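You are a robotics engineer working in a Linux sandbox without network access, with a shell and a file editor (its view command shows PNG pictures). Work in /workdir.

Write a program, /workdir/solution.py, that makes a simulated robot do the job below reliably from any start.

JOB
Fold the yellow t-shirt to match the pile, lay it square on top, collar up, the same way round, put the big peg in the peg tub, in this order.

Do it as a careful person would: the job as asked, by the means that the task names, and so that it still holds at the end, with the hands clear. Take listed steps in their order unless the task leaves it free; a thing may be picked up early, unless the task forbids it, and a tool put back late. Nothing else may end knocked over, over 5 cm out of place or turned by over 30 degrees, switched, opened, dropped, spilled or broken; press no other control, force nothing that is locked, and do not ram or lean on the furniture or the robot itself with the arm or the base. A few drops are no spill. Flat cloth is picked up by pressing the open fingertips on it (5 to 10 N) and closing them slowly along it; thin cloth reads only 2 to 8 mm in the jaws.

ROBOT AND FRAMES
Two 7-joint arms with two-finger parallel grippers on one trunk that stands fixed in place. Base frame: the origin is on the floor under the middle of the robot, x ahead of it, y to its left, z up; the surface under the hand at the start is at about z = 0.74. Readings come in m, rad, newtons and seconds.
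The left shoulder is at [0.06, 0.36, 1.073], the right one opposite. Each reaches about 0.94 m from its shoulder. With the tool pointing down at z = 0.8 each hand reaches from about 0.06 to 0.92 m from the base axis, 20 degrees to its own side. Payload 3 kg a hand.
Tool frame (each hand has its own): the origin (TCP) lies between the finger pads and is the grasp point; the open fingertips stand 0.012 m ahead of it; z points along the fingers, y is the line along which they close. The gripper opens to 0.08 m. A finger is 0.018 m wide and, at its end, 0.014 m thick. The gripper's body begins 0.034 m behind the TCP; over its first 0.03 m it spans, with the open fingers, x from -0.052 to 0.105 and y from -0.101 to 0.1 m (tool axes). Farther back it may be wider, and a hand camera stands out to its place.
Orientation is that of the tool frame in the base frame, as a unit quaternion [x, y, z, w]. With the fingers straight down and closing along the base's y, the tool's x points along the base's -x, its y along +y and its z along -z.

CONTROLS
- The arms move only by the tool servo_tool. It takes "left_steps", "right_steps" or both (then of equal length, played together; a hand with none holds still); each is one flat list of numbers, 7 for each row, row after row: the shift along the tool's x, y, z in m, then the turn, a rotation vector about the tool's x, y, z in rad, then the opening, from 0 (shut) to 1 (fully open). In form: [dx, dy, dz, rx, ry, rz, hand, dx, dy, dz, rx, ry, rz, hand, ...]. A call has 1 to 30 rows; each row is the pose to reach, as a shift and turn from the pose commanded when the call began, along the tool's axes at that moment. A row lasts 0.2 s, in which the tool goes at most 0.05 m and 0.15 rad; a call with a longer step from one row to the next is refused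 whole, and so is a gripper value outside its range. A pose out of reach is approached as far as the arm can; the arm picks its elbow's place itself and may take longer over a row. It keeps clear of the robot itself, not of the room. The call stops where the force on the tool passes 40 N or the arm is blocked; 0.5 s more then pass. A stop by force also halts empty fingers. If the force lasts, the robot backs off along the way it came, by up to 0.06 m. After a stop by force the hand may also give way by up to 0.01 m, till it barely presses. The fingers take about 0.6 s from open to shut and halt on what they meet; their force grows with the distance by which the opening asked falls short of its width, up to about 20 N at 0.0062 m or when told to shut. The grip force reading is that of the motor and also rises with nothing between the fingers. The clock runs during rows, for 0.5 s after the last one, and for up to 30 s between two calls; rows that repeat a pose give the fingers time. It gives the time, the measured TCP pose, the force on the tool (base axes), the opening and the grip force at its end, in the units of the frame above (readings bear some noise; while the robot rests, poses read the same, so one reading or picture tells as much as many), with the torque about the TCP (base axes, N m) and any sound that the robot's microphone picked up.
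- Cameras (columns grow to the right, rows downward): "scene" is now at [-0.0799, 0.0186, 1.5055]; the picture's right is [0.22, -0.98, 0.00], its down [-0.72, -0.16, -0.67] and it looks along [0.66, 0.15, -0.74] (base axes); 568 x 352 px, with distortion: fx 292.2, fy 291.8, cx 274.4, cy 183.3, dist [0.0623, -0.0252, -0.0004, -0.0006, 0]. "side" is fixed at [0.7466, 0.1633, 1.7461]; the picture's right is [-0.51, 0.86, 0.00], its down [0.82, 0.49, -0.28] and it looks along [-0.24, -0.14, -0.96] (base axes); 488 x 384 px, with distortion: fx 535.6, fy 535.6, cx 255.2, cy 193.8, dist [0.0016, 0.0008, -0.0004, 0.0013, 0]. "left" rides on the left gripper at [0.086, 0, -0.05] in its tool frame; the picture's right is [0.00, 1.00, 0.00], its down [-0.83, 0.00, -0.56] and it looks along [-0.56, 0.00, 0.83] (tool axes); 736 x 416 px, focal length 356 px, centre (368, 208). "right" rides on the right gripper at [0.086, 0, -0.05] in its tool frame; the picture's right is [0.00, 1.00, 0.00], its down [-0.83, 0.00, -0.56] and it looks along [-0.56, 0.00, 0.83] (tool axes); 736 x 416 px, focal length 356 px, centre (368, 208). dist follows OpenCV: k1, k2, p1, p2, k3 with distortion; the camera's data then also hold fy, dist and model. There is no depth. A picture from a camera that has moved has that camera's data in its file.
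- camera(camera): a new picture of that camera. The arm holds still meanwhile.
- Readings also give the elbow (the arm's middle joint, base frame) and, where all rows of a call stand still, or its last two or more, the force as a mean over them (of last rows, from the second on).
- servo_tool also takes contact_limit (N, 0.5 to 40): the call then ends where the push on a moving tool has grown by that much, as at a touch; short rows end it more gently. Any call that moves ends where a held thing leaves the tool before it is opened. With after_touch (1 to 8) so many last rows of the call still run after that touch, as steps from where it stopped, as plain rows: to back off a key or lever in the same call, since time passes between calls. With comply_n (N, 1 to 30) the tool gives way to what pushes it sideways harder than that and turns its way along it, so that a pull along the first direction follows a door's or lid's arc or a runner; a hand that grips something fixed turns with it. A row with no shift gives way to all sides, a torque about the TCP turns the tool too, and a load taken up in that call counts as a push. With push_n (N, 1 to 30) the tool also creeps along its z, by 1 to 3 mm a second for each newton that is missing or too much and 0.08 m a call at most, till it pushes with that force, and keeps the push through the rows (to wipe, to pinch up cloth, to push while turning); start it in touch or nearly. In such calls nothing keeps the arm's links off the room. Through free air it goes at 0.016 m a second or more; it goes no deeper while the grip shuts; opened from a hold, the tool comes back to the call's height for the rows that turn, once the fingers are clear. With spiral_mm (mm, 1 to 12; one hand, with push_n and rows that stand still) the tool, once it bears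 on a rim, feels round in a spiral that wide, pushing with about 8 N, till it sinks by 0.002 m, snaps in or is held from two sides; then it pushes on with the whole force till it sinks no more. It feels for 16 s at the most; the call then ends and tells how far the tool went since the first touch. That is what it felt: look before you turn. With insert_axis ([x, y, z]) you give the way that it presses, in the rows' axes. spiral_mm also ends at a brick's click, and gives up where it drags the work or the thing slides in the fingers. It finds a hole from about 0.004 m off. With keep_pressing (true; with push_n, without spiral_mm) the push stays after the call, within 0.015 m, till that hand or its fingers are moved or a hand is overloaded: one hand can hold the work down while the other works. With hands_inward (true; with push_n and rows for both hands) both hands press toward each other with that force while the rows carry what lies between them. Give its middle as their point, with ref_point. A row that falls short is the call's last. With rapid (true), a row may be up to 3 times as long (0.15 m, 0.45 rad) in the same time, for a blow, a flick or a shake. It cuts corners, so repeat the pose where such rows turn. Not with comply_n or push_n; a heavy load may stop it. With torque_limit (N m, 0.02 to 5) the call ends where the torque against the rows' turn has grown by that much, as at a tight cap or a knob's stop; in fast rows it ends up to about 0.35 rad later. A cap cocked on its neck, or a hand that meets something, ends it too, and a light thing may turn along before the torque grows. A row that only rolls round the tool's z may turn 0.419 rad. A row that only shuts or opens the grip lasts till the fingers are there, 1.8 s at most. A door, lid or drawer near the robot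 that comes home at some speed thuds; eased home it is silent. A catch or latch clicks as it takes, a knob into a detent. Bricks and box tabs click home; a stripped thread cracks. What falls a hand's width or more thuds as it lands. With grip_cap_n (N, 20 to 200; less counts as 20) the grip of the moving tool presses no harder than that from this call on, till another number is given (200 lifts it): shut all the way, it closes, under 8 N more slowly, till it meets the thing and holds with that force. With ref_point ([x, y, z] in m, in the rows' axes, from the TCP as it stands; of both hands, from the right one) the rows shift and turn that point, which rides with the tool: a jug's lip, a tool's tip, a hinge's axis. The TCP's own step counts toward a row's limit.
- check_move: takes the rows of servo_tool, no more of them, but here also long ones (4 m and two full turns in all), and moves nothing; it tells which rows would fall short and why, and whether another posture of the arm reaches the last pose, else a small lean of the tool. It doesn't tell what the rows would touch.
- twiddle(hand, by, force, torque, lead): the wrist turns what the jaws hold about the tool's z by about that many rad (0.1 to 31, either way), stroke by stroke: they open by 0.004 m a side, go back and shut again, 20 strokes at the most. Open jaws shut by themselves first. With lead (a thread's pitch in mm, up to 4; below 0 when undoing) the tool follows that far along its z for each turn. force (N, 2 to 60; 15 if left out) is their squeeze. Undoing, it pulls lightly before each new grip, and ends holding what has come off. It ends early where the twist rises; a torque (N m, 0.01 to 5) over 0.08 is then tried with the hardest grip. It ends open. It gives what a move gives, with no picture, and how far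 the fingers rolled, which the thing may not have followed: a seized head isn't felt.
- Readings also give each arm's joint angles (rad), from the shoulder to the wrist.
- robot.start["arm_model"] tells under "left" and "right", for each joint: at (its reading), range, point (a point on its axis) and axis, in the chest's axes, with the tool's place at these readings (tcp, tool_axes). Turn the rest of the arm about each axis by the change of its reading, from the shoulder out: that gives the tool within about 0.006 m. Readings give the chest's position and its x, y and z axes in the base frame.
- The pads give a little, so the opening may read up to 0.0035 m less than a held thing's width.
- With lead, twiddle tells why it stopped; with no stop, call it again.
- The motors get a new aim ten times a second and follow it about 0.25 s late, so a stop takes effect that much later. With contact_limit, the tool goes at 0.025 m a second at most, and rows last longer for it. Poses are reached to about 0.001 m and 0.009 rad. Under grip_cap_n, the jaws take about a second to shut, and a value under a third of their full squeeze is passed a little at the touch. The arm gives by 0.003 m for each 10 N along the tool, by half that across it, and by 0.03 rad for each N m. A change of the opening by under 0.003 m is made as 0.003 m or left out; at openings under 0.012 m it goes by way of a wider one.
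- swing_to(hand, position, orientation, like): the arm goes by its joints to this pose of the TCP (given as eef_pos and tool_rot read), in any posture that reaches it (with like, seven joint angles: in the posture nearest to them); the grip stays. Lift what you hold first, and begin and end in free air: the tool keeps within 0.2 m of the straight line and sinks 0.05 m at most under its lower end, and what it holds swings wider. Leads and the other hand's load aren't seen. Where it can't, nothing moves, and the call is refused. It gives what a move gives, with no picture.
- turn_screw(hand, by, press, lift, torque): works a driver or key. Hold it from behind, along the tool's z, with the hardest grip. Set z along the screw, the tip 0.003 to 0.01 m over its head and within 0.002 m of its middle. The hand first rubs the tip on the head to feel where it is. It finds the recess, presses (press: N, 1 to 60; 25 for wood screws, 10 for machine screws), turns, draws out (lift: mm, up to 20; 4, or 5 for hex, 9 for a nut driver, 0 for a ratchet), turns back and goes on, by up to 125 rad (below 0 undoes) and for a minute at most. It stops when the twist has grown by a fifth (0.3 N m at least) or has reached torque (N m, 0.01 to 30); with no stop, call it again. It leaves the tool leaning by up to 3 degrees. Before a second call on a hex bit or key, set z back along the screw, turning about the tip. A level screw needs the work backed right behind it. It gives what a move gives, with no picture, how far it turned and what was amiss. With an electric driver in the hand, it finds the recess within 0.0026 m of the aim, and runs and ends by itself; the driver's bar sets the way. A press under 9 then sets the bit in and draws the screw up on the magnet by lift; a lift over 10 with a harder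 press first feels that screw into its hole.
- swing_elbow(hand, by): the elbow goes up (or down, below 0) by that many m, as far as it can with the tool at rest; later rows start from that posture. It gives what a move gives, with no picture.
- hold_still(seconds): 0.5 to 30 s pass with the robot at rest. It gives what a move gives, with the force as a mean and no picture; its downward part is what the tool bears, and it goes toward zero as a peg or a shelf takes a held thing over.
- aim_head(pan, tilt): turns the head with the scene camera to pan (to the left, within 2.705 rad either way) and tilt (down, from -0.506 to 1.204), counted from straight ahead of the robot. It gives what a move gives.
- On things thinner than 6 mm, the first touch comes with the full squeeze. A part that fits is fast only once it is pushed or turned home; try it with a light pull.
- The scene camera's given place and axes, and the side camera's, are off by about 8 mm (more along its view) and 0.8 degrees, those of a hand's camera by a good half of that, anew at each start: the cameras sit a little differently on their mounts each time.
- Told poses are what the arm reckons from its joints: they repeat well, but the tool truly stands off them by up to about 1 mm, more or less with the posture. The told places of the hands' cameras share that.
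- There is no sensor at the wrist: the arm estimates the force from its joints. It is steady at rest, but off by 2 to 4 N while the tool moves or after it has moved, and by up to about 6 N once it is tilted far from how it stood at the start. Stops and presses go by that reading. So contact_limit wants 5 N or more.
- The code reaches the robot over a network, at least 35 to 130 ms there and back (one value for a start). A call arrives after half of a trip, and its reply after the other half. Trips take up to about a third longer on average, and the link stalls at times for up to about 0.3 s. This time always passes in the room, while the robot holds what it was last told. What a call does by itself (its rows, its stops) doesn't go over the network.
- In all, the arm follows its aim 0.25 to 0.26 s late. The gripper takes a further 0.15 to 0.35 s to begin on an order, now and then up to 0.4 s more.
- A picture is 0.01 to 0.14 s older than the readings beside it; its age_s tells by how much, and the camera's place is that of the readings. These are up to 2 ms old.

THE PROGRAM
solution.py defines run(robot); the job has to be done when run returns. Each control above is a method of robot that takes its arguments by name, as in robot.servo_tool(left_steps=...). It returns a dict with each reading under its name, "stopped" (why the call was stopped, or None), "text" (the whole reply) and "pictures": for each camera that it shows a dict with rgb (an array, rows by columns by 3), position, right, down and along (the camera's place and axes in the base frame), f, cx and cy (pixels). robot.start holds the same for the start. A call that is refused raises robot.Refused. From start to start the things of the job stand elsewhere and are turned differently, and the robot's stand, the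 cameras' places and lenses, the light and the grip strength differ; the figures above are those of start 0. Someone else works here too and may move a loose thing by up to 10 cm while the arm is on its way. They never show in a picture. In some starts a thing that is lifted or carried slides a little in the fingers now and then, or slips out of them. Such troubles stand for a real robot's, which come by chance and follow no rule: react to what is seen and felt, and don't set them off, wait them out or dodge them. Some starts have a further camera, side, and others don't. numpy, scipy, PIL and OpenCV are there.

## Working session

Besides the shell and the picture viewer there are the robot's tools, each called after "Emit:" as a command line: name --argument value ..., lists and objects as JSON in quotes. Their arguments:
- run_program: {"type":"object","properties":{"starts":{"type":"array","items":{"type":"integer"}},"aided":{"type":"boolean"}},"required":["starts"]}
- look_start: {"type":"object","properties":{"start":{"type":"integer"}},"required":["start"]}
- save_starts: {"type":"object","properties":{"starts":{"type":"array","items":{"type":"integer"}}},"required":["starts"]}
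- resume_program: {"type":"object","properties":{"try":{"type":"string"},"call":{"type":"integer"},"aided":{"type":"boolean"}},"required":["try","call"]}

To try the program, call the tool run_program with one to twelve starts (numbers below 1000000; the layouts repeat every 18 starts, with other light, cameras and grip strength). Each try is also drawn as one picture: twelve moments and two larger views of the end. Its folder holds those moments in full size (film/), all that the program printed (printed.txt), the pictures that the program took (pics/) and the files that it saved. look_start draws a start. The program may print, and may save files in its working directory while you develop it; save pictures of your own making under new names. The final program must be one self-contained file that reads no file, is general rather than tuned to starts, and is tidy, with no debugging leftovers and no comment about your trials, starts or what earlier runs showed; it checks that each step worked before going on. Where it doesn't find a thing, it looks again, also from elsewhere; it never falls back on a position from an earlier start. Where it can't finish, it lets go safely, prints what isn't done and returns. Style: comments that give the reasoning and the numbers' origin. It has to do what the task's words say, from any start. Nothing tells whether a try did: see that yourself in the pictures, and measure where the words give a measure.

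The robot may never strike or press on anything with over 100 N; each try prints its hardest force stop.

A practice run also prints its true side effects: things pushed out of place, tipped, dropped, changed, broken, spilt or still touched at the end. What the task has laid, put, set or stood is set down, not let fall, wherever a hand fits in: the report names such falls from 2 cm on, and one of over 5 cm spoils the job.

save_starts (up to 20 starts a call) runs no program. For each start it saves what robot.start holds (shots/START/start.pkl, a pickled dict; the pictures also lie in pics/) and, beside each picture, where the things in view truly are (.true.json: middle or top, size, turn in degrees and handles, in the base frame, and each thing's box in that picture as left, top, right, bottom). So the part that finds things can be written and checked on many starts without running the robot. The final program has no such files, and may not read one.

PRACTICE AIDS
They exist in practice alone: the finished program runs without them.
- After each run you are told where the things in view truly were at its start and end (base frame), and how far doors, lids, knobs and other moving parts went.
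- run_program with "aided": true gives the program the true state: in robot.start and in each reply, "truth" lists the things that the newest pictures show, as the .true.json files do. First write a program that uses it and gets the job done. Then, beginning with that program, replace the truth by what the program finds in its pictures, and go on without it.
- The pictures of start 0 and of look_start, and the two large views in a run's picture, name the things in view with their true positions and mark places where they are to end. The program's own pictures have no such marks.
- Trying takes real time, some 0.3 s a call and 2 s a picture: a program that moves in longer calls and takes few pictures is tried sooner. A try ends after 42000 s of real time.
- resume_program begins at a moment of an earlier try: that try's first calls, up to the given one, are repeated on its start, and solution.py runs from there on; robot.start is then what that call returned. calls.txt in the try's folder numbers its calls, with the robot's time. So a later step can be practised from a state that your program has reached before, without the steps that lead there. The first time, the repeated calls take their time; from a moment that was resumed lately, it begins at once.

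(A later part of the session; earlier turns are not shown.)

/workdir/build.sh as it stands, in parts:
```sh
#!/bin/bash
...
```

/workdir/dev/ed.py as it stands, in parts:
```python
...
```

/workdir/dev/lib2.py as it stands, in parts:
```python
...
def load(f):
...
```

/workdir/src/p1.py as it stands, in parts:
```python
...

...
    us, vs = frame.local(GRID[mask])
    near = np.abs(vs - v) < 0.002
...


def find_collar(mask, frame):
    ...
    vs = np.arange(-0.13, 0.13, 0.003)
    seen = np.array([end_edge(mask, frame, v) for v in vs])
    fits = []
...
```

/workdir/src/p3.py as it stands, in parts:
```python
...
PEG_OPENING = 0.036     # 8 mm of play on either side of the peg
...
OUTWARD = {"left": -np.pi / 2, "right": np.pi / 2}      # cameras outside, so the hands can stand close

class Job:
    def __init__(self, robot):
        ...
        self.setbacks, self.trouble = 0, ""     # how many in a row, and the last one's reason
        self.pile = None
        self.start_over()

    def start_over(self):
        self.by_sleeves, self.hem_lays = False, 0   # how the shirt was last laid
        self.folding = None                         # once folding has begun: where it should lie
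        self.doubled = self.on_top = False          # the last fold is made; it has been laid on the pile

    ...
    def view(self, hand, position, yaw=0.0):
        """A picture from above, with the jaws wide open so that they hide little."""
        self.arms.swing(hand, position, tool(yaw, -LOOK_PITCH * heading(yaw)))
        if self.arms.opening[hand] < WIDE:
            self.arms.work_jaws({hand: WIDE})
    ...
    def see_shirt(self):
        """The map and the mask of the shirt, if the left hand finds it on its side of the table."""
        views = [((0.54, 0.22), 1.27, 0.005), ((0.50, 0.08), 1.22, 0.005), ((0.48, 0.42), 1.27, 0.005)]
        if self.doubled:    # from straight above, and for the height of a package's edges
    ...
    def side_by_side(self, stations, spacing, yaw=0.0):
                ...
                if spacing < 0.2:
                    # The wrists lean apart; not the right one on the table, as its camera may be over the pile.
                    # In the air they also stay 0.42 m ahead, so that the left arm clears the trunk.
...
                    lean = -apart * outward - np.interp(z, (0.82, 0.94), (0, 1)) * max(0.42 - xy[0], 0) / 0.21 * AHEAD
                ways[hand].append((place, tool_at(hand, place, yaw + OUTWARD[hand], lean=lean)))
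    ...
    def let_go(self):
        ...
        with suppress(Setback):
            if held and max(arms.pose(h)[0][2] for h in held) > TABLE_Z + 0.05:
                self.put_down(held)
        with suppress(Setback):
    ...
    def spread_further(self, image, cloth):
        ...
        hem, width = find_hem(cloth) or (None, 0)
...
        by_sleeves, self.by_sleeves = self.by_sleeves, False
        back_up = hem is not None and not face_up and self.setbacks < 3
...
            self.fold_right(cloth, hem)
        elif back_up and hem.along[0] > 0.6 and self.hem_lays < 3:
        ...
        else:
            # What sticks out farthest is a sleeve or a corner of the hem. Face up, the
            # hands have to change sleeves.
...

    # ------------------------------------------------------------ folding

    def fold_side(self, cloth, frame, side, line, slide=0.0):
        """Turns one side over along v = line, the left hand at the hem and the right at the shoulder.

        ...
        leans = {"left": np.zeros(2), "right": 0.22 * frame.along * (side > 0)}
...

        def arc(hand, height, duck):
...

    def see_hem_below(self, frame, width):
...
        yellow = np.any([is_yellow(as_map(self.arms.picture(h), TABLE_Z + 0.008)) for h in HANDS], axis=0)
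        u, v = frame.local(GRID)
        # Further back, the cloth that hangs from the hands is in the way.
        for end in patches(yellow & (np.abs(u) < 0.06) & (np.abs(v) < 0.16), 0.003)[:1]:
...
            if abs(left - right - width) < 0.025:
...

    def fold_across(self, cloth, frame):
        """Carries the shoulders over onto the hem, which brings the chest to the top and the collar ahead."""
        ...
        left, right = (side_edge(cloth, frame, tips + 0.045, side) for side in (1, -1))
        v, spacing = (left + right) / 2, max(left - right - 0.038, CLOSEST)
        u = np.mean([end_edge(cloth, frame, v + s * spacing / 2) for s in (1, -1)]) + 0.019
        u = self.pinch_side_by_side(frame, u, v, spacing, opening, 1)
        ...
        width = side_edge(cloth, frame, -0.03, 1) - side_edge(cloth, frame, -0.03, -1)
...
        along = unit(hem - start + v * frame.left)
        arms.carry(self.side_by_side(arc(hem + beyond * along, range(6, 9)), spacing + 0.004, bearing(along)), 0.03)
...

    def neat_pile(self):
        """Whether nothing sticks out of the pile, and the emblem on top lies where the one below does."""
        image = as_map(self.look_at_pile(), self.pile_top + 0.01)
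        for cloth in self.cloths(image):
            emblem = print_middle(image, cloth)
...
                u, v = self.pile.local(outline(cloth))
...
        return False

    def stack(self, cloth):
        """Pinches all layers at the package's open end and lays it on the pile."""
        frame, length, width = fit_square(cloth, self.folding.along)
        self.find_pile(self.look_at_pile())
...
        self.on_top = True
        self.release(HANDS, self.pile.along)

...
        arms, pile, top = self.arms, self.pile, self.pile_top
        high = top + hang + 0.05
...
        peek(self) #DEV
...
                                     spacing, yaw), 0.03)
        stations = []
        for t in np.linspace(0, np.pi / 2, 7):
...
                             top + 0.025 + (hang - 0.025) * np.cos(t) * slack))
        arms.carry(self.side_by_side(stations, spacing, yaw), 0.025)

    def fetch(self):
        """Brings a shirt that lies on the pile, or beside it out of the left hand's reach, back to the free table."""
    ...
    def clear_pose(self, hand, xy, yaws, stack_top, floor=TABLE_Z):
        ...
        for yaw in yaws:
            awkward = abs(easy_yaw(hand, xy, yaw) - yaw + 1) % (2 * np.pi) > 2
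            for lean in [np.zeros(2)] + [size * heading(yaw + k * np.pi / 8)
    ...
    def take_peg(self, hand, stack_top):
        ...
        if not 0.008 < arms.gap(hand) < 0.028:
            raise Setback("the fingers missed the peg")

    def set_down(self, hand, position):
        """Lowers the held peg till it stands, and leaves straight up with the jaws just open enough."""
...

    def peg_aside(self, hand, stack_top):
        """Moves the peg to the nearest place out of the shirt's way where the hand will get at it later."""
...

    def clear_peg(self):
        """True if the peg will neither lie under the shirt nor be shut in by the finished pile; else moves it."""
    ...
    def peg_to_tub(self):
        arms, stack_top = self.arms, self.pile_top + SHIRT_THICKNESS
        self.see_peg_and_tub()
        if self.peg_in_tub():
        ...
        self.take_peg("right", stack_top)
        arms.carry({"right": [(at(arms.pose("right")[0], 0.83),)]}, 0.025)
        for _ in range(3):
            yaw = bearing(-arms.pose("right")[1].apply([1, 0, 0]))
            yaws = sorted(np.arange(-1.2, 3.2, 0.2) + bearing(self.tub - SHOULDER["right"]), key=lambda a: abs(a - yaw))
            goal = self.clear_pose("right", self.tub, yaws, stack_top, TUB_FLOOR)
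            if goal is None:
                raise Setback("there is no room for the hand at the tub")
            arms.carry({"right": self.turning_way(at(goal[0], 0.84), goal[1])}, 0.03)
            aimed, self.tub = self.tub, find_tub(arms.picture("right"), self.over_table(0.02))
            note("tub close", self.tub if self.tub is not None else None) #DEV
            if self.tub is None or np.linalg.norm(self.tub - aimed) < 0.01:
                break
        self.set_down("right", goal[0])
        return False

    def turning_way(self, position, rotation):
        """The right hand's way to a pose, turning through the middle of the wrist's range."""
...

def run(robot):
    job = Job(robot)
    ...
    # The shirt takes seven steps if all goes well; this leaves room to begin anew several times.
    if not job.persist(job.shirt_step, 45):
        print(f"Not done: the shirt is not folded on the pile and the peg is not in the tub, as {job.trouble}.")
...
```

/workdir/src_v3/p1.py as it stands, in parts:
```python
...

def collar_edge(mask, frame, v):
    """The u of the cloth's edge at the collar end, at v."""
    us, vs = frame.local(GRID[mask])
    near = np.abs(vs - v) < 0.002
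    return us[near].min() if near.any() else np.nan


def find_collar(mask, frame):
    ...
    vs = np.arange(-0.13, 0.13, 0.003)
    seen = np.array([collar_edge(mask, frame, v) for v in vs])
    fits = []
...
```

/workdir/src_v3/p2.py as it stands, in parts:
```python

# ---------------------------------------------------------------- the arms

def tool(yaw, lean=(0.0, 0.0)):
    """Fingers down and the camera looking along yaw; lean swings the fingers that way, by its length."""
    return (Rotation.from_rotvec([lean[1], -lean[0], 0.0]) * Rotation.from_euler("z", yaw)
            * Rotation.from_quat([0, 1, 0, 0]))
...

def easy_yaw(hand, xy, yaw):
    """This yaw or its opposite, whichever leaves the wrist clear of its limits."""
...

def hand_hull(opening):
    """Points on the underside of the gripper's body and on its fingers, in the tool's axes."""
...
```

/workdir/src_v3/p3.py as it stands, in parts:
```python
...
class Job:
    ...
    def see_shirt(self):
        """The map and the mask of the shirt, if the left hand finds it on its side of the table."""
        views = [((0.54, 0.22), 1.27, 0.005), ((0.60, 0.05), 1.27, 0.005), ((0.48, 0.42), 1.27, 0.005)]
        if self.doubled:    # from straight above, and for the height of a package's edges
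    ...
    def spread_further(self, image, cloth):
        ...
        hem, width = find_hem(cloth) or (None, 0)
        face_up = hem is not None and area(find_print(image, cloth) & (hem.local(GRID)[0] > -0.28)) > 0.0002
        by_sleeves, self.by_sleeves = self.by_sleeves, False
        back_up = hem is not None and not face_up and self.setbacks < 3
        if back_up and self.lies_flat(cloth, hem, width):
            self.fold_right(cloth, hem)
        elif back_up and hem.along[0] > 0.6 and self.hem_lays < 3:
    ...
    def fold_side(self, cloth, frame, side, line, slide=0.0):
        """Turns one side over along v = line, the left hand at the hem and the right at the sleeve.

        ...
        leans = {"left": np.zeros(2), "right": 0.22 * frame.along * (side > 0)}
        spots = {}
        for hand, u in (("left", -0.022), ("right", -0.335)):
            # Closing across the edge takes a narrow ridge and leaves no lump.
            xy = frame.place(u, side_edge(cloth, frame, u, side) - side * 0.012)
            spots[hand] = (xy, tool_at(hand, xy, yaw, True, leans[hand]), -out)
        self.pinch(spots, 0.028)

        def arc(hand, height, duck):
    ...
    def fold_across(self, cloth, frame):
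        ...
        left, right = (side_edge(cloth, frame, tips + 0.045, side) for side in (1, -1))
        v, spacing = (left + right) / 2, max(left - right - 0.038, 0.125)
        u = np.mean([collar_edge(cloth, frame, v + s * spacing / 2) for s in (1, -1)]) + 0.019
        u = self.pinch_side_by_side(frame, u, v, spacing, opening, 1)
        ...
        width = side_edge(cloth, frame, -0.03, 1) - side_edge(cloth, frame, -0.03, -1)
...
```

View /workdir/pics/a.jpg

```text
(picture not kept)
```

```bash
cd /workdir; rm -rf src_v3; cp -r src src_v3; cat > /tmp/e1.py <<'E'
exec(open('/workdir/dev/ed.py').read())
# --- edges
sub(P1,'''def collar_edge(mask, frame, v):
    """The u of the cloth's edge at the collar end, at v."""
    us, vs = frame.local(GRID[mask])
    near = np.abs(vs - v) < 0.002
    return us[near].min() if near.any() else np.nan
''','''def end_edge(mask, frame, v, end=-1):
    """The u of the cloth's near (end -1) or far (end 1) edge at v; nan where there is no cloth."""
    us, vs = frame.local(GRID[mask])
    near = np.abs(vs - v) < 0.002
    return end * (end * us[near]).max() if near.any() else np.nan
''')
sub(P1,'collar_edge(mask, frame, v) for v','end_edge(mask, frame, v) for v')
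# --- 1 face up
sub(P3,'''        face_up = hem is not None and area(find_print(image, cloth) & (hem.local(GRID)[0] > -0.28)) > 0.0002
        by_sleeves, self.by_sleeves = self.by_sleeves, False
        back_up = hem is not None and not face_up and self.setbacks < 3
        if back_up and self.lies_flat(cloth, hem, width):
''','''        flat = hem is not None and self.lies_flat(cloth, hem, width)
        # Shoulders that are still turned back show some of the print though the shirt lies face down.
        face_up = hem is not None and area(find_print(image, cloth) & (flat | (hem.local(GRID)[0] > -0.28))) > 0.0002
        by_sleeves, self.by_sleeves = self.by_sleeves, False
        back_up = hem is not None and not face_up and self.setbacks < 3
        if back_up and flat:
''')
# --- 2 shoulder pinch
sub(P3,'''        spots = {}
        for hand, u in (("left", -0.022), ("right", -0.335)):
            # Closing across the edge takes a narrow ridge and leaves no lump.
            xy = frame.place(u, side_edge(cloth, frame, u, side) - side * 0.012)
            spots[hand] = (xy, tool_at(hand, xy, yaw, True, leans[hand]), -out)
        self.pinch(spots, 0.028)
''','''        # The sleeve is taken at its upper edge: at its open end the fingers may get one wall only.
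        spots = {"left": frame.place(-0.022, side_edge(cloth, frame, -0.022, side) - side * 0.012),
                 "right": spot_within(cloth, frame.place(-0.385, side * 0.18), 0.011)}
        inward = {"left": -out, "right": unit(frame.along - out)}
        note("sleeve spot", frame.local(spots["right"])) #DEV
        # Closing across the fold's line takes a narrow ridge and leaves no lump.
        self.pinch({h: (xy, tool_at(h, xy, yaw, True, leans[h]), inward[h]) for h, xy in spots.items()}, 0.028)
''')
sub(P3,"the left hand at the hem and the right at the sleeve.","the left hand at the hem and the right at the shoulder.")
# --- 3 hem ends
between(P3,'    def see_hem_below','    def fold_across','''    def see_hem_below(self, frame, width):
        """While the shoulders are in the air: the hem's left and right end, expected level with the frame's origin."""
        yellow = np.any([is_yellow(as_map(self.arms.picture(h), TABLE_Z + 0.008)) for h in HANDS], axis=0)
        u, v = frame.local(GRID)
        # Further back, the cloth that hangs from the hands is in the way.
        for end in patches(yellow & (np.abs(u) < 0.06) & (np.abs(v) < 0.16), 0.003)[:1]:
            right, left = np.percentile(frame.local(GRID[end])[1], [1, 99])
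            note("N hem", left - right - width, (left + right) / 2, [end_edge(end, frame, v, 1) for v in (left - 0.025, right + 0.025)]) #DEV
            if abs(left - right - width) < 0.025:
                return np.array([frame.place(end_edge(end, frame, v, 1), v) for v in (left - 0.025, right + 0.025)])
        return np.array([frame.place(0, side * (width / 2 - 0.025)) for side in (1, -1)])

''')
sub(P3,'''max(left - right - 0.038, 0.125)
        u = np.mean([collar_edge(cloth, frame, v + s * spacing / 2)''','''max(left - right - 0.038, CLOSEST)
        u = np.mean([end_edge(cloth, frame, v + s * spacing / 2)''')
sub(P3,'''        hem = self.see_hem_below(Frame(hem, frame.along), width)
''','''        self.hem_ends = self.see_hem_below(Frame(hem, frame.along), width)
        hem = self.hem_ends.mean(0)
''')
sub(P3,'''OUTWARD = {"left"''','''CLOSEST = 0.138         # the least spacing of the hands at which the wrists stay clear of each other
OUTWARD = {"left"''')
between(P3,'    def stack(self','    def fetch','''    def stack(self, cloth):
        """Pinches all layers at the package's open end and lays it on the pile."""
        frame, length, width = fit_square(cloth, self.folding.along)
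        self.find_pile(self.look_at_pile())
        # The hem lies hidden under the shoulders, where it was last seen. The far fingers start
        # 0.01 m beyond it and scoop it up; the near ones gather 0.03 m of all layers.
        us, vs = frame.local(self.hem_ends)
        opening = 0.042 + min(abs(us[0] - us[1]), 0.018)
        u = np.clip(us.mean() - 0.01, length / 2 - 0.055, length / 2 - 0.025)
        v, spacing = np.clip(vs.mean(), -0.008, 0.008), max(vs[0] - vs[1], CLOSEST)
        note("N grip", us - length / 2, vs, u - length / 2, opening) #DEV
        u = self.pinch_side_by_side(frame, u, v, spacing, opening, -1)
        self.carry_to_pile(frame, u, v, u + length / 2, spacing)
        self.on_top = True
        self.release(HANDS, self.pile.along)

    def carry_to_pile(self, frame, u, v, hang, spacing):
        """Lifts the package, pinched at (u, v), till it hangs; lands its fold on the pile's near edge and tips it over."""
        arms, pile, top = self.arms, self.pile, self.pile_top
        high = top + hang + 0.05
        arms.carry(self.side_by_side([(frame.place(u - 0.02, v), 0.84), (frame.place(u - 0.07, v), 0.75 + hang),
                                      (frame.place(u - 0.07, v), high)], spacing, bearing(frame.along)), 0.03)
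        peek(self) #DEV
        # The fold is drawn 0.005 m ahead as the package goes down. The wait of 0.8 s ends its swinging.
        land, yaw = u - hang - 0.005, bearing(pile.along)
        arms.carry(self.side_by_side([(pile.place(land + 0.12, v), high)] + [(pile.place(land, v), high)] * 5,
                                     spacing, yaw), 0.03)
        stations = []
        for t in np.linspace(0, np.pi / 2, 7):
            slack = 1 - 0.1 * np.sin(2 * t)     # inside the circle, so that the hands do not tow the fold
            stations.append((pile.place(land + hang * np.sin(t) * slack, v),
                             top + 0.025 + (hang - 0.025) * np.cos(t) * slack))
        arms.carry(self.side_by_side(stations, spacing, yaw), 0.025)

''')
between(P3,'    def neat_pile','    def stack','''    def neat_pile(self):
        """Whether nothing sticks out of the pile, and the emblem on top lies where the one below does."""
        image = as_map(self.look_at_pile(), self.pile_top + 0.01)
        for cloth in self.cloths(image):
            emblem = print_middle(image, cloth)
            if (cloth & self.on_pile(GRID, 0)).any() and emblem is not None:
                u, v = self.pile.local(outline(cloth))
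                ahead, aside = np.subtract(self.pile.local(emblem), self.pile.local(self.pile_print))
                note("N pile", u.min() + self.pile_length / 2, u.max() - self.pile_length / 2, v.min() + self.pile_width / 2, v.max() - self.pile_width / 2, "print", ahead, aside) #DEV
                # The pile's rounded rim reaches 0.004 m beyond its outline from above. A hem that the fingers
                # have missed bulges out at the near edge. A loose fold takes the emblem 0.015 m ahead.
                return (np.abs(v).max() - self.pile_width / 2 < 0.019 and u.max() - self.pile_length / 2 < 0.02
                        and -u.min() - self.pile_length / 2 < 0.012 and abs(ahead - 0.012) < 0.022 and abs(aside) < 0.021)
        return False

''')
# --- 6 spare view
sub(P3,'((0.60, 0.05), 1.27, 0.005)','((0.50, 0.08), 1.22, 0.005)')
# --- 7 splay
sub(P3,'''                    # The wrists lean apart; not the right one on the table, as its camera may be over the pile.
                    # In the air they also stay 0.42 m ahead, so that the left arm clears the trunk.
                    apart = 0.2 if hand == "left" else np.interp(z, (0.772, 0.805), (0, 0.2))
''','''                    # The wrists lean apart; not the right one on the table, as its camera may be over the pile.
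                    # In the air they also stay 0.42 m ahead, so that the left arm clears the trunk.
                    apart = 0.2 if hand == "left" else np.interp(z, (0.76, 0.768, 0.805), (0, 0.07, 0.2))
''')
E
python3 /tmp/e1.py && ./build.sh dev; grep -n "collar_edge" src/p*.py; sed -n '/def put_down/,/def let_go/p' src/p3.py | head -3; python3 dev/sum2.py 034 578 580 581 589 593 | cut -c1-700
```

```text
1330 ../solution.py
    def put_down(self, hands):
        """Takes what hangs from these hands to the free part of the table and lowers it till they are down."""
        arms = self.arms
578 T | T | h | F | w(.250 .248 .266 c-.007) | w(.188 .182 .185 c-.005) hem(.004 -.000 .004) | 
    @211 PACK -3.110 .219 .186 .922 print [-.015 -.006] collar [-.112 .009 .001]
    PILE .003 .007 -.009 .002 print [.027 -.013]
    | | T | | T | | T | | T | | T | | h | F | w(.249 .258 .265 c.017) | w(.194 .191 .190 c.019) hem(.007 .006 -.001) | 
    @892 PACK 2.663 .212 .192 .931 print False collar [-.107 -.007 .001]
    T | | T | | | F !!@1118 'the fingers did not catch the cloth') | T | | | F | w(.232 .249 .263 c.005) | w(.199 .195 .188 c.005) hem(.027 .004 .007) | 
    @1385 PACK -2.337 .214 .199 .933 print [-.021 -.006] collar [-.108 .003 .002]
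    PILE .004 .001 -.021 .011 print [.019 -.020]
    | | T | | T | | h | F | w(.251 .257 .269 c.011) | w(.185 .180 .172 c.005) hem(.006 -.003 .010) | 
    @1782 PACK -.690 .212 .184 .946 print [-.023 .011] collar [-.109 -.015 .002]
    PILE .003 .004 .000 .002 print [.017 .011]
    !!@1782 'the way leads out of reach')
580 T | T | h | F | w(.251 .253 .271 c.001) | w(.187 .185 .183 c.009) hem(.007 .002 .006) | 
    @238 PACK -1.316 .216 .186 .940 print [-.018 .002] collar [-.108 -.001 .002]
    PILE .003 .012 -.003 .003 print [.027 -.002]
    | | T | | T | h | F | w(.259 .258 .279 c-.001) | w(.186 .179 .186 c.005) hem(.007 .004 .003) | 
    @571 PACK -2.489 .215 .194 .907 print False collar [-.110 -.011 .003]
    T | | h | T | | T | | h | F | F | F | w(.256 .249 .257 c-.003) | w(.192 .190 .196 c-.001) hem(.004 .002 .005) | 
    @1039 PACK -4.037 .212 .191 .927 print [-.019 .000] collar [-.108 .007 .002]
    PILE .003 .003 -.002 .010 print [.019 -.004]
   
581 T | T | h | F | w(.248 .257 .275 c.011) | w(.194 .183 .173 c.005) !!@186 'a move was stopped: stopped in row 4 (left hand): the arm was blocked (arm | T | | T | | T | | h | F | w(.254 .254 .278 c-.001) | w(.186 .190 .189 c-.001) hem(.058 -.023 .000) | 
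    @563 PACK 1.316 .215 .186 .936 print False collar [-.108 -.001 .001]
    T | | T | | T | | h | F | w(.259 .266 .275 c.019) | w(.190 .181 .172 c.007) hem(.108 -.001 -.003) | 
    @926 PACK 1.302 .222 .186 .912 print [-.022 .013] collar [-.109 -.041 .002]
    PILE -.020 .000 -.007 .006 print [.018 .002]
    | !!@977 'the way leads out of reach') | T | | h | F | w(.260 .260 .273 c-.001) | w(.180 .176 .167 c-.001) hem(.002 -.009 .002) | 
    @1213 PACK -.000 .220 .176 .936 print [-.020 .010] collar [-.108 .005 .003]
    PILE .004 .008 .002 .000 print [.020 .006]
   
589 T | T | h | F | w(.249 .251 .266 c-.001) | w(.191 .189 .192 c.007) hem(.005 .002 .000) | 
    @242 PACK -.000 .218 .220 .857 print [-.030 -.000] collar [-.107 -.007 .005]
    T | | | F | F | F | w(.255 .267 .275 c.039) | w(.195 .193 .186 c.019) hem(.006 .012 .007) | 
    @536 PACK .000 .212 .194 .909 print [-.013 .013] collar [-.103 -.019 .005]
    PILE .003 .007 -.000 .026 print [.025 .019]
    | | | | | | | !!@804 'a move was stopped: stopped in row 23 (left hand): the held thing left the !!@804 'the left hand fell short of its goal') !!@804 'the left hand fell short of its goal') !!@804 'the left hand fell short of its goal') !!@804 'the left hand fell short of its goal') !!@804 'the left hand fell short of its goal') !!@804 'the left hand fell short of its goal') !!@804 'the left hand fell short of its goal') !!@804 'the left hand fell short of its goal') !!@804 'the left hand fell short of its goal') !!@804 'the left hand fell short of its goal') !!@804 'the left hand fell short of its goal') !!@804 'the left hand fell short of its goal') !!@804 'the left hand fell short of
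593 T | T | T | h | F | w(.250 .252 .273 c-.003) | w(.194 .186 .172 c-.005) hem(.006 -.022 .001) | 
    @276 PACK -1.193 .216 .193 .919 print False collar [-.107 -.007 .002]
    | | | | | | | | | | | | T | | T | | T | | h | F | w(.261 .267 .286 c.017) | w(.202 .194 .192 c.017) hem(.006 .009 .002) | 
    @1056 PACK 1.974 .217 .198 .940 print [-.019 .005] collar [-.111 -.011 .002]
    PILE .003 .012 -.008 .013 print [.022 .005]
   
```

```bash
cd /workdir; cat > /tmp/e2.py <<'E'
exec(open('/workdir/dev/ed.py').read())
between(P2,'def easy_yaw','def hand_hull','''def yaw_of(rotation):
    return bearing(-rotation.apply([1, 0, 0]))


def resting_yaw(hand, xy):
    """The yaw at which the wrist is in the middle of its range."""
    return bearing(xy[:2] - SHOULDER[hand]) - SIDE[hand] * np.pi / 4


def wrist_turn(hand, xy, yaw):
    return (yaw - resting_yaw(hand, xy) + np.pi) % (2 * np.pi) - np.pi


def easy_yaw(hand, xy, yaw):
    """This yaw or its opposite, whichever leaves the wrist clear of its limits."""
    return yaw if abs(wrist_turn(hand, xy, yaw)) < WRIST_RANGE else yaw + np.pi


''')
sub(P2,'''# ---------------------------------------------------------------- the arms
''','''# ---------------------------------------------------------------- the arms

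WRIST_RANGE = 2.2       # to either side; 0.7 rad more are left for turning on the way

''')
sub(P3,"awkward = abs(easy_yaw(hand, xy, yaw) - yaw + 1) % (2 * np.pi) > 2","awkward = abs(wrist_turn(hand, xy, yaw)) > WRIST_RANGE")
# 5 draw_out loop
sub(P3,'''        self.by_sleeves, self.hem_lays = False, 0   # how the shirt was last laid
''','''        self.by_sleeves, self.hem_lays = False, 0   # how the shirt was last laid
        self.unopened = 0                           # lifts in a row at which it did not fall open
''')
between(P3,'''            # What sticks out farthest''','''    # ------------------------------------------------------------ folding''','''            # What sticks out farthest is a sleeve or a corner of the hem. Face up, the hands have to
            # change sleeves. If a corner has failed twice, the end that hung lowest is the next to try.
            toward = 0.15 * LEFT
            if face_up:
                toward = -hem.left - 0.3 * hem.along
            elif self.unopened and self.unopened % 2 == 0:
                toward = -0.6 * LEFT
            radius = np.linalg.norm(GRID - SHOULDER["left"], axis=-1)
            in_reach = cloth & self.over_table(-0.005) & (radius > 0.27) & (radius < 0.83)
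            span = self.draw_out(cloth, *farthest_corner(in_reach, toward + self.elsewhere(0.6)))
            self.hem_lays, self.unopened = 0, 0 if span else self.unopened + 1
            if span:
                self.lay_by_sleeves(span)
                self.by_sleeves = True

''')
# 8 put_down
between(P3,'    def put_down','    def let_go','''    def put_down(self, hands):
        """Takes what hangs from these hands to the free part of the table and lowers it till they are down."""
        arms = self.arms
        for hand in set(HANDS) - set(hands):
            arms.move({hand: [(at(arms.pose(hand)[0], max(arms.pose(hand)[0][2], 0.92)), None, WIDE)]})
            self.park(hand)
        middle = np.mean([arms.pose(h)[0] for h in hands], axis=0)
        x, y = max(self.near + 0.2, 0.5), self.lane()[1]
        stations = [at(middle, max(middle[2], 0.9)), (x, y, 0.86)]
        if middle[1] < self.pile_edge + 0.12:
            # To clear the pile: from one hand the shirt hangs 0.5 m at most, a package from both half of that.
            high = 1.28 if len(hands) == 1 else 1.08
            stations[:1] = [at(middle, max(middle[2], 1.0)), (x, middle[1], high), (x, self.pile_edge + 0.12, high)]
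        arms.move({h: [(arms.pose(h)[0] - middle + place, tool_at(h, place, OUTWARD[h]) if len(hands) == 1 else None)
                       for place in stations] for h in hands})
        arms.move({h: [(at(arms.pose(h)[0], TABLE_Z + 0.04),)] for h in hands}, contact_limit=8)

''')
# 9 peg ways
between(P3,'    def peg_aside','    def clear_peg','''    def carry_peg(self, hand, position, rotation, stack_top):
        """Takes the peg to above a pose, no higher than its way asks for, as it may slip.

        The hand travels upright, and turns through the middle of the wrist's range.
        """
        start, turned = self.arms.pose(hand)
        path = np.linspace(start[:2], position[:2], 30)
        by_tub = np.linalg.norm(path - self.tub, axis=1).min() < TUB_RADIUS + 0.05
        # The peg reaches 0.04 m to the sides and 0.02 m down; the gripper's body is 0.034 m up.
        high = max(stack_top + (0.035 if self.on_pile(path, 0.05).any() else -0.01), TUB_RIM + 0.045 * by_tub)
        turns = np.linspace(wrist_turn(hand, start, yaw_of(turned)), wrist_turn(hand, position, yaw_of(rotation)), 4)
        places = np.linspace(at(start, high), at(position, high), 4)
        way = [(place, tool_at(hand, place, resting_yaw(hand, place) + turn)) for place, turn in zip(places, turns)]
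        self.arms.carry({hand: [(places[0],)] + way + [(places[-1], rotation)]}, 0.03)

    def pose_for_peg(self, hand, xy, stack_top, floor=TABLE_Z):
        """A pose in which to set the held peg down at xy, with as little turning as may be; or None."""
        start, turned = self.arms.pose(hand)
        held = wrist_turn(hand, start, yaw_of(turned))
        turns = sorted(np.arange(-2.1, 2.2, 0.3), key=lambda turn: abs(turn - held))
        return self.clear_pose(hand, xy, resting_yaw(hand, xy) + np.array(turns), stack_top, floor)

    def peg_aside(self, hand, stack_top):
        """Moves the peg to the nearest place out of the shirt's way where the hand will get at it later."""
        places = GRID[::10, ::10][self.over_table(-0.07)[::10, ::10]]
        places = places[(places[:, 1] < -0.1) & ~self.on_pile(places, 0.13)
                        & (np.linalg.norm(places - self.tub, axis=1) > TUB_RADIUS + 0.1)
                        & (np.linalg.norm(places - SHOULDER["right"], axis=1) < 0.74)
                        & (np.linalg.norm(places - SHOULDER[hand], axis=1) < 0.8)]
        places = sorted(places, key=lambda xy: np.linalg.norm(xy - self.peg.origin))
        self.take_peg(hand, stack_top)
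        poses = (self.pose_for_peg(hand, xy, self.pile_top + SHIRT_THICKNESS) for xy in places[:20])
        goal = next(filter(None, poses), self.arms.pose(hand))
        note("aside to", goal[0]) #DEV
        self.carry_peg(hand, *goal, stack_top)
        self.set_down(hand, goal[0])

''')
between(P3,'''        arms.carry({"right": [(at(arms.pose("right")[0], 0.83),)]}, 0.025)''','''def run(robot)''','''        for _ in range(3):
            goal = self.pose_for_peg("right", self.tub, stack_top, TUB_FLOOR)
            if goal is None:
                raise Setback("there is no room for the hand at the tub")
            self.carry_peg("right", *goal, stack_top)
            # The tub may have been moved while the hand was on its way.
            aimed, self.tub = self.tub, find_tub(self.arms.picture("right"), self.over_table(0.02))
            note("tub close", self.tub if self.tub is not None else None) #DEV
            if self.tub is None or np.linalg.norm(self.tub - aimed) < 0.01:
                break
        self.set_down("right", goal[0])
        return False


''')
sub(P3,'arms, stack_top = self.arms, self.pile_top + SHIRT_THICKNESS\n        self.see_peg','stack_top = self.pile_top + SHIRT_THICKNESS\n        self.see_peg')
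sub(P3,'job.shirt_step, 45','job.shirt_step, 80')
E
python3 /tmp/e2.py && ./build.sh dev; python3 - <<'E'
import pickle,numpy as np
m=pickle.load(open('/workdir/runs/034_start576/state.pkl','rb'))[2]
print(np.round(m['left']['range'],2)); print(np.round(m['right']['range'],2))
E
grep -h "tub close\|aside to" runs/034_*/log.txt; grep -n "Setback(\|let_go" src/p3.py | wc -l
```

```text
1359 ../solution.py
[[-2.86  2.86]
 [-1.73  1.73]
 [-2.86  2.86]
 [ 0.1   3.04]
 [-2.86  2.86]
 [-0.58  3.12]
 [-3.65  2.08]]
[[-2.86  2.86]
 [-1.73  1.73]
 [-2.86  2.86]
 [ 0.1   3.04]
 [-2.86  2.86]
 [-0.58  3.12]
 [-3.65  2.08]]
[1506] tub close [0.6492 -0.2559]
[15653] tub close [0.6788 -0.4203]
[  40] aside to [0.6900 -0.1900 0.7570]
[7506] tub close [0.6796 -0.4217]
[9669] tub close [0.7287 -0.3200]
[  38] aside to [0.7500 -0.1100 0.7570]
[1637] tub close [0.6804 -0.2720]
[2296] tub close [0.6309 -0.4700]
[  39] aside to [0.6700 -0.1100 0.7570]
[1527] tub close [0.5816 -0.3694]
[  38] aside to [0.7500 -0.1100 0.7570]
[3504] tub close [0.6304 -0.2209]
[1858] tub close [0.5811 -0.3689]
[  38] aside to [0.6500 -0.1300 0.7570]
[1716] tub close [0.5790 -0.3698]
[8534] tub close [0.7288 -0.3193]
14
```

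```bash
cd /workdir; cat > /tmp/e3.py <<'E'
exec(open('/workdir/dev/ed.py').read())
sub(P3,'''        self.pile = None
        self.start_over()
''','''        self.pile = self.peg_home = None        # peg_home: where the peg in hand was taken
        self.start_over()
''')
sub(P3,'''        arms = self.arms
        self.approach(spots, opening, surface)
''','''        arms, self.peg_home = self.arms, None
        self.approach(spots, opening, surface)
''')
sub(P3,'''            if held and max(arms.pose(h)[0][2] for h in held) > TABLE_Z + 0.05:
''','''            if held and self.peg_home:
                self.carry_peg(held[0], *self.peg_home, self.pile_top + SHIRT_THICKNESS)
                self.set_down(held[0], self.peg_home[0])
            elif held and max(arms.pose(h)[0][2] for h in held) > TABLE_Z + 0.05:
''')
sub(P3,'''        arms = self.arms
        for attempt in range(4):
''','''        arms, self.peg_home = self.arms, None
        for attempt in range(4):
''')
sub(P3,'''            raise Setback("the fingers missed the peg")
''','''            raise Setback("the fingers missed the peg")
        self.peg_home = position, rotation
''')
sub(P3,"TABLE_Z + 0.04),)] for h in hands}, contact_limit=8)","TABLE_Z + 0.03),)] for h in hands}, contact_limit=8)")
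E
python3 /tmp/e3.py && ./build.sh dev; cat > /tmp/ik.py <<'E'
exec(open('/workdir/dev/lib2.py').read())
class R: pass
for st in (0,5,9):
    r=R(); r.start=pickle.load(open(f'/workdir/shots/{st}/start.pkl','rb')); A=Arms(r); print('chest',np.round(r.start['chest position'],3))
def chk(tag,h,p,yaw=0.0):
    p=np.array(p,float); q,m=A.posture(h,p,tool(yaw,-LOOK_PITCH*heading(yaw)))
    if m>0.001: print(tag,h,np.round(p,2),'MISS %.3f'%m)
for k in range(4):
    s=at(0.08*heading(2.4*k)*(k>0),0)
    for h in HANDS:
        d=SIDE[h]; chk('survey%d'%k,h,s+(0.56,d*.25,1.22),-d*np.pi); chk('survey%d'%k,h,s+(0.58,d*.15,1.2)); chk('survey%d'%k,h,s+(0.5,d*.3,1.27))
for xy,z in (((.54,.22),1.27),((.5,.08),1.22),((.48,.42),1.27),((.63,.05),1.15),((.63,.15),1.15),((.63,0),1.15)): chk('shirt','left',at(xy,z))
for x in (.31,.39,.6,.66):
    for y in (-.47,-.3,-.1): chk('pile','right',(x,y,1.2))
for h,xy in (("right", (0.62, -0.24)), ("right", (0.58, -0.42)), ("right", (0.62, -0.05)),("left", (0.60, 0.20))): chk('peg',h,at(xy,1.22))
for h in HANDS:
  for p in ((.5,-.4,1.28),(.5,-.15,1.28),(.5,-.05,1.28),(.55,.07,1.28),(.45,-.3,1.0),(.55,.22,.86)):
    p=np.array(p); m=A.posture(h,p,tool_at(h,p,OUTWARD[h]))[1]
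    if m>.001: print('put',h,p,'%.3f'%m)
E
python3 /tmp/ik.py
```

```text
1363 ../solution.py
chest [ 0.    -0.     1.073]
chest [-0.    -0.     1.073]
chest [-0.     0.     1.073]
survey3 right [ 0.63 -0.09  1.2 ] MISS 0.002
shirt left [0.63 0.   1.15] MISS 0.011
pile right [ 0.66 -0.1   1.2 ] MISS 0.020
peg right [ 0.62 -0.05  1.22] MISS 0.014
```

```bash
cd /workdir; cat > /tmp/e4.py <<'E'
exec(open('/workdir/dev/ed.py').read())
sub(P3,'''        self.arms.swing(hand, position, tool(yaw, -LOOK_PITCH * heading(yaw)))
''','''        out, z = position[:2] - SHOULDER[hand], position[2]
        reach = 0.62 + 0.8 * (1.2 - z)      # of a hand that leans back like this, by the arm's model
        position = at(SHOULDER[hand] + out * min(1, reach / np.linalg.norm(out)), z)
        self.arms.swing(hand, position, tool(yaw, -LOOK_PITCH * heading(yaw)))
''')
E
python3 /tmp/e4.py; cat > src/x_cap.py <<'E'

_step=Job.shirt_step
def _capped(self):
    if self.arms.now['time_s']>520 and not (self.doubled or self.on_top): note('SETBACK cap'); return True
    return _step(self)
Job.shirt_step=_capped
E
./build.sh dev x_cap.py
```

```text
1372 ../solution.py
```

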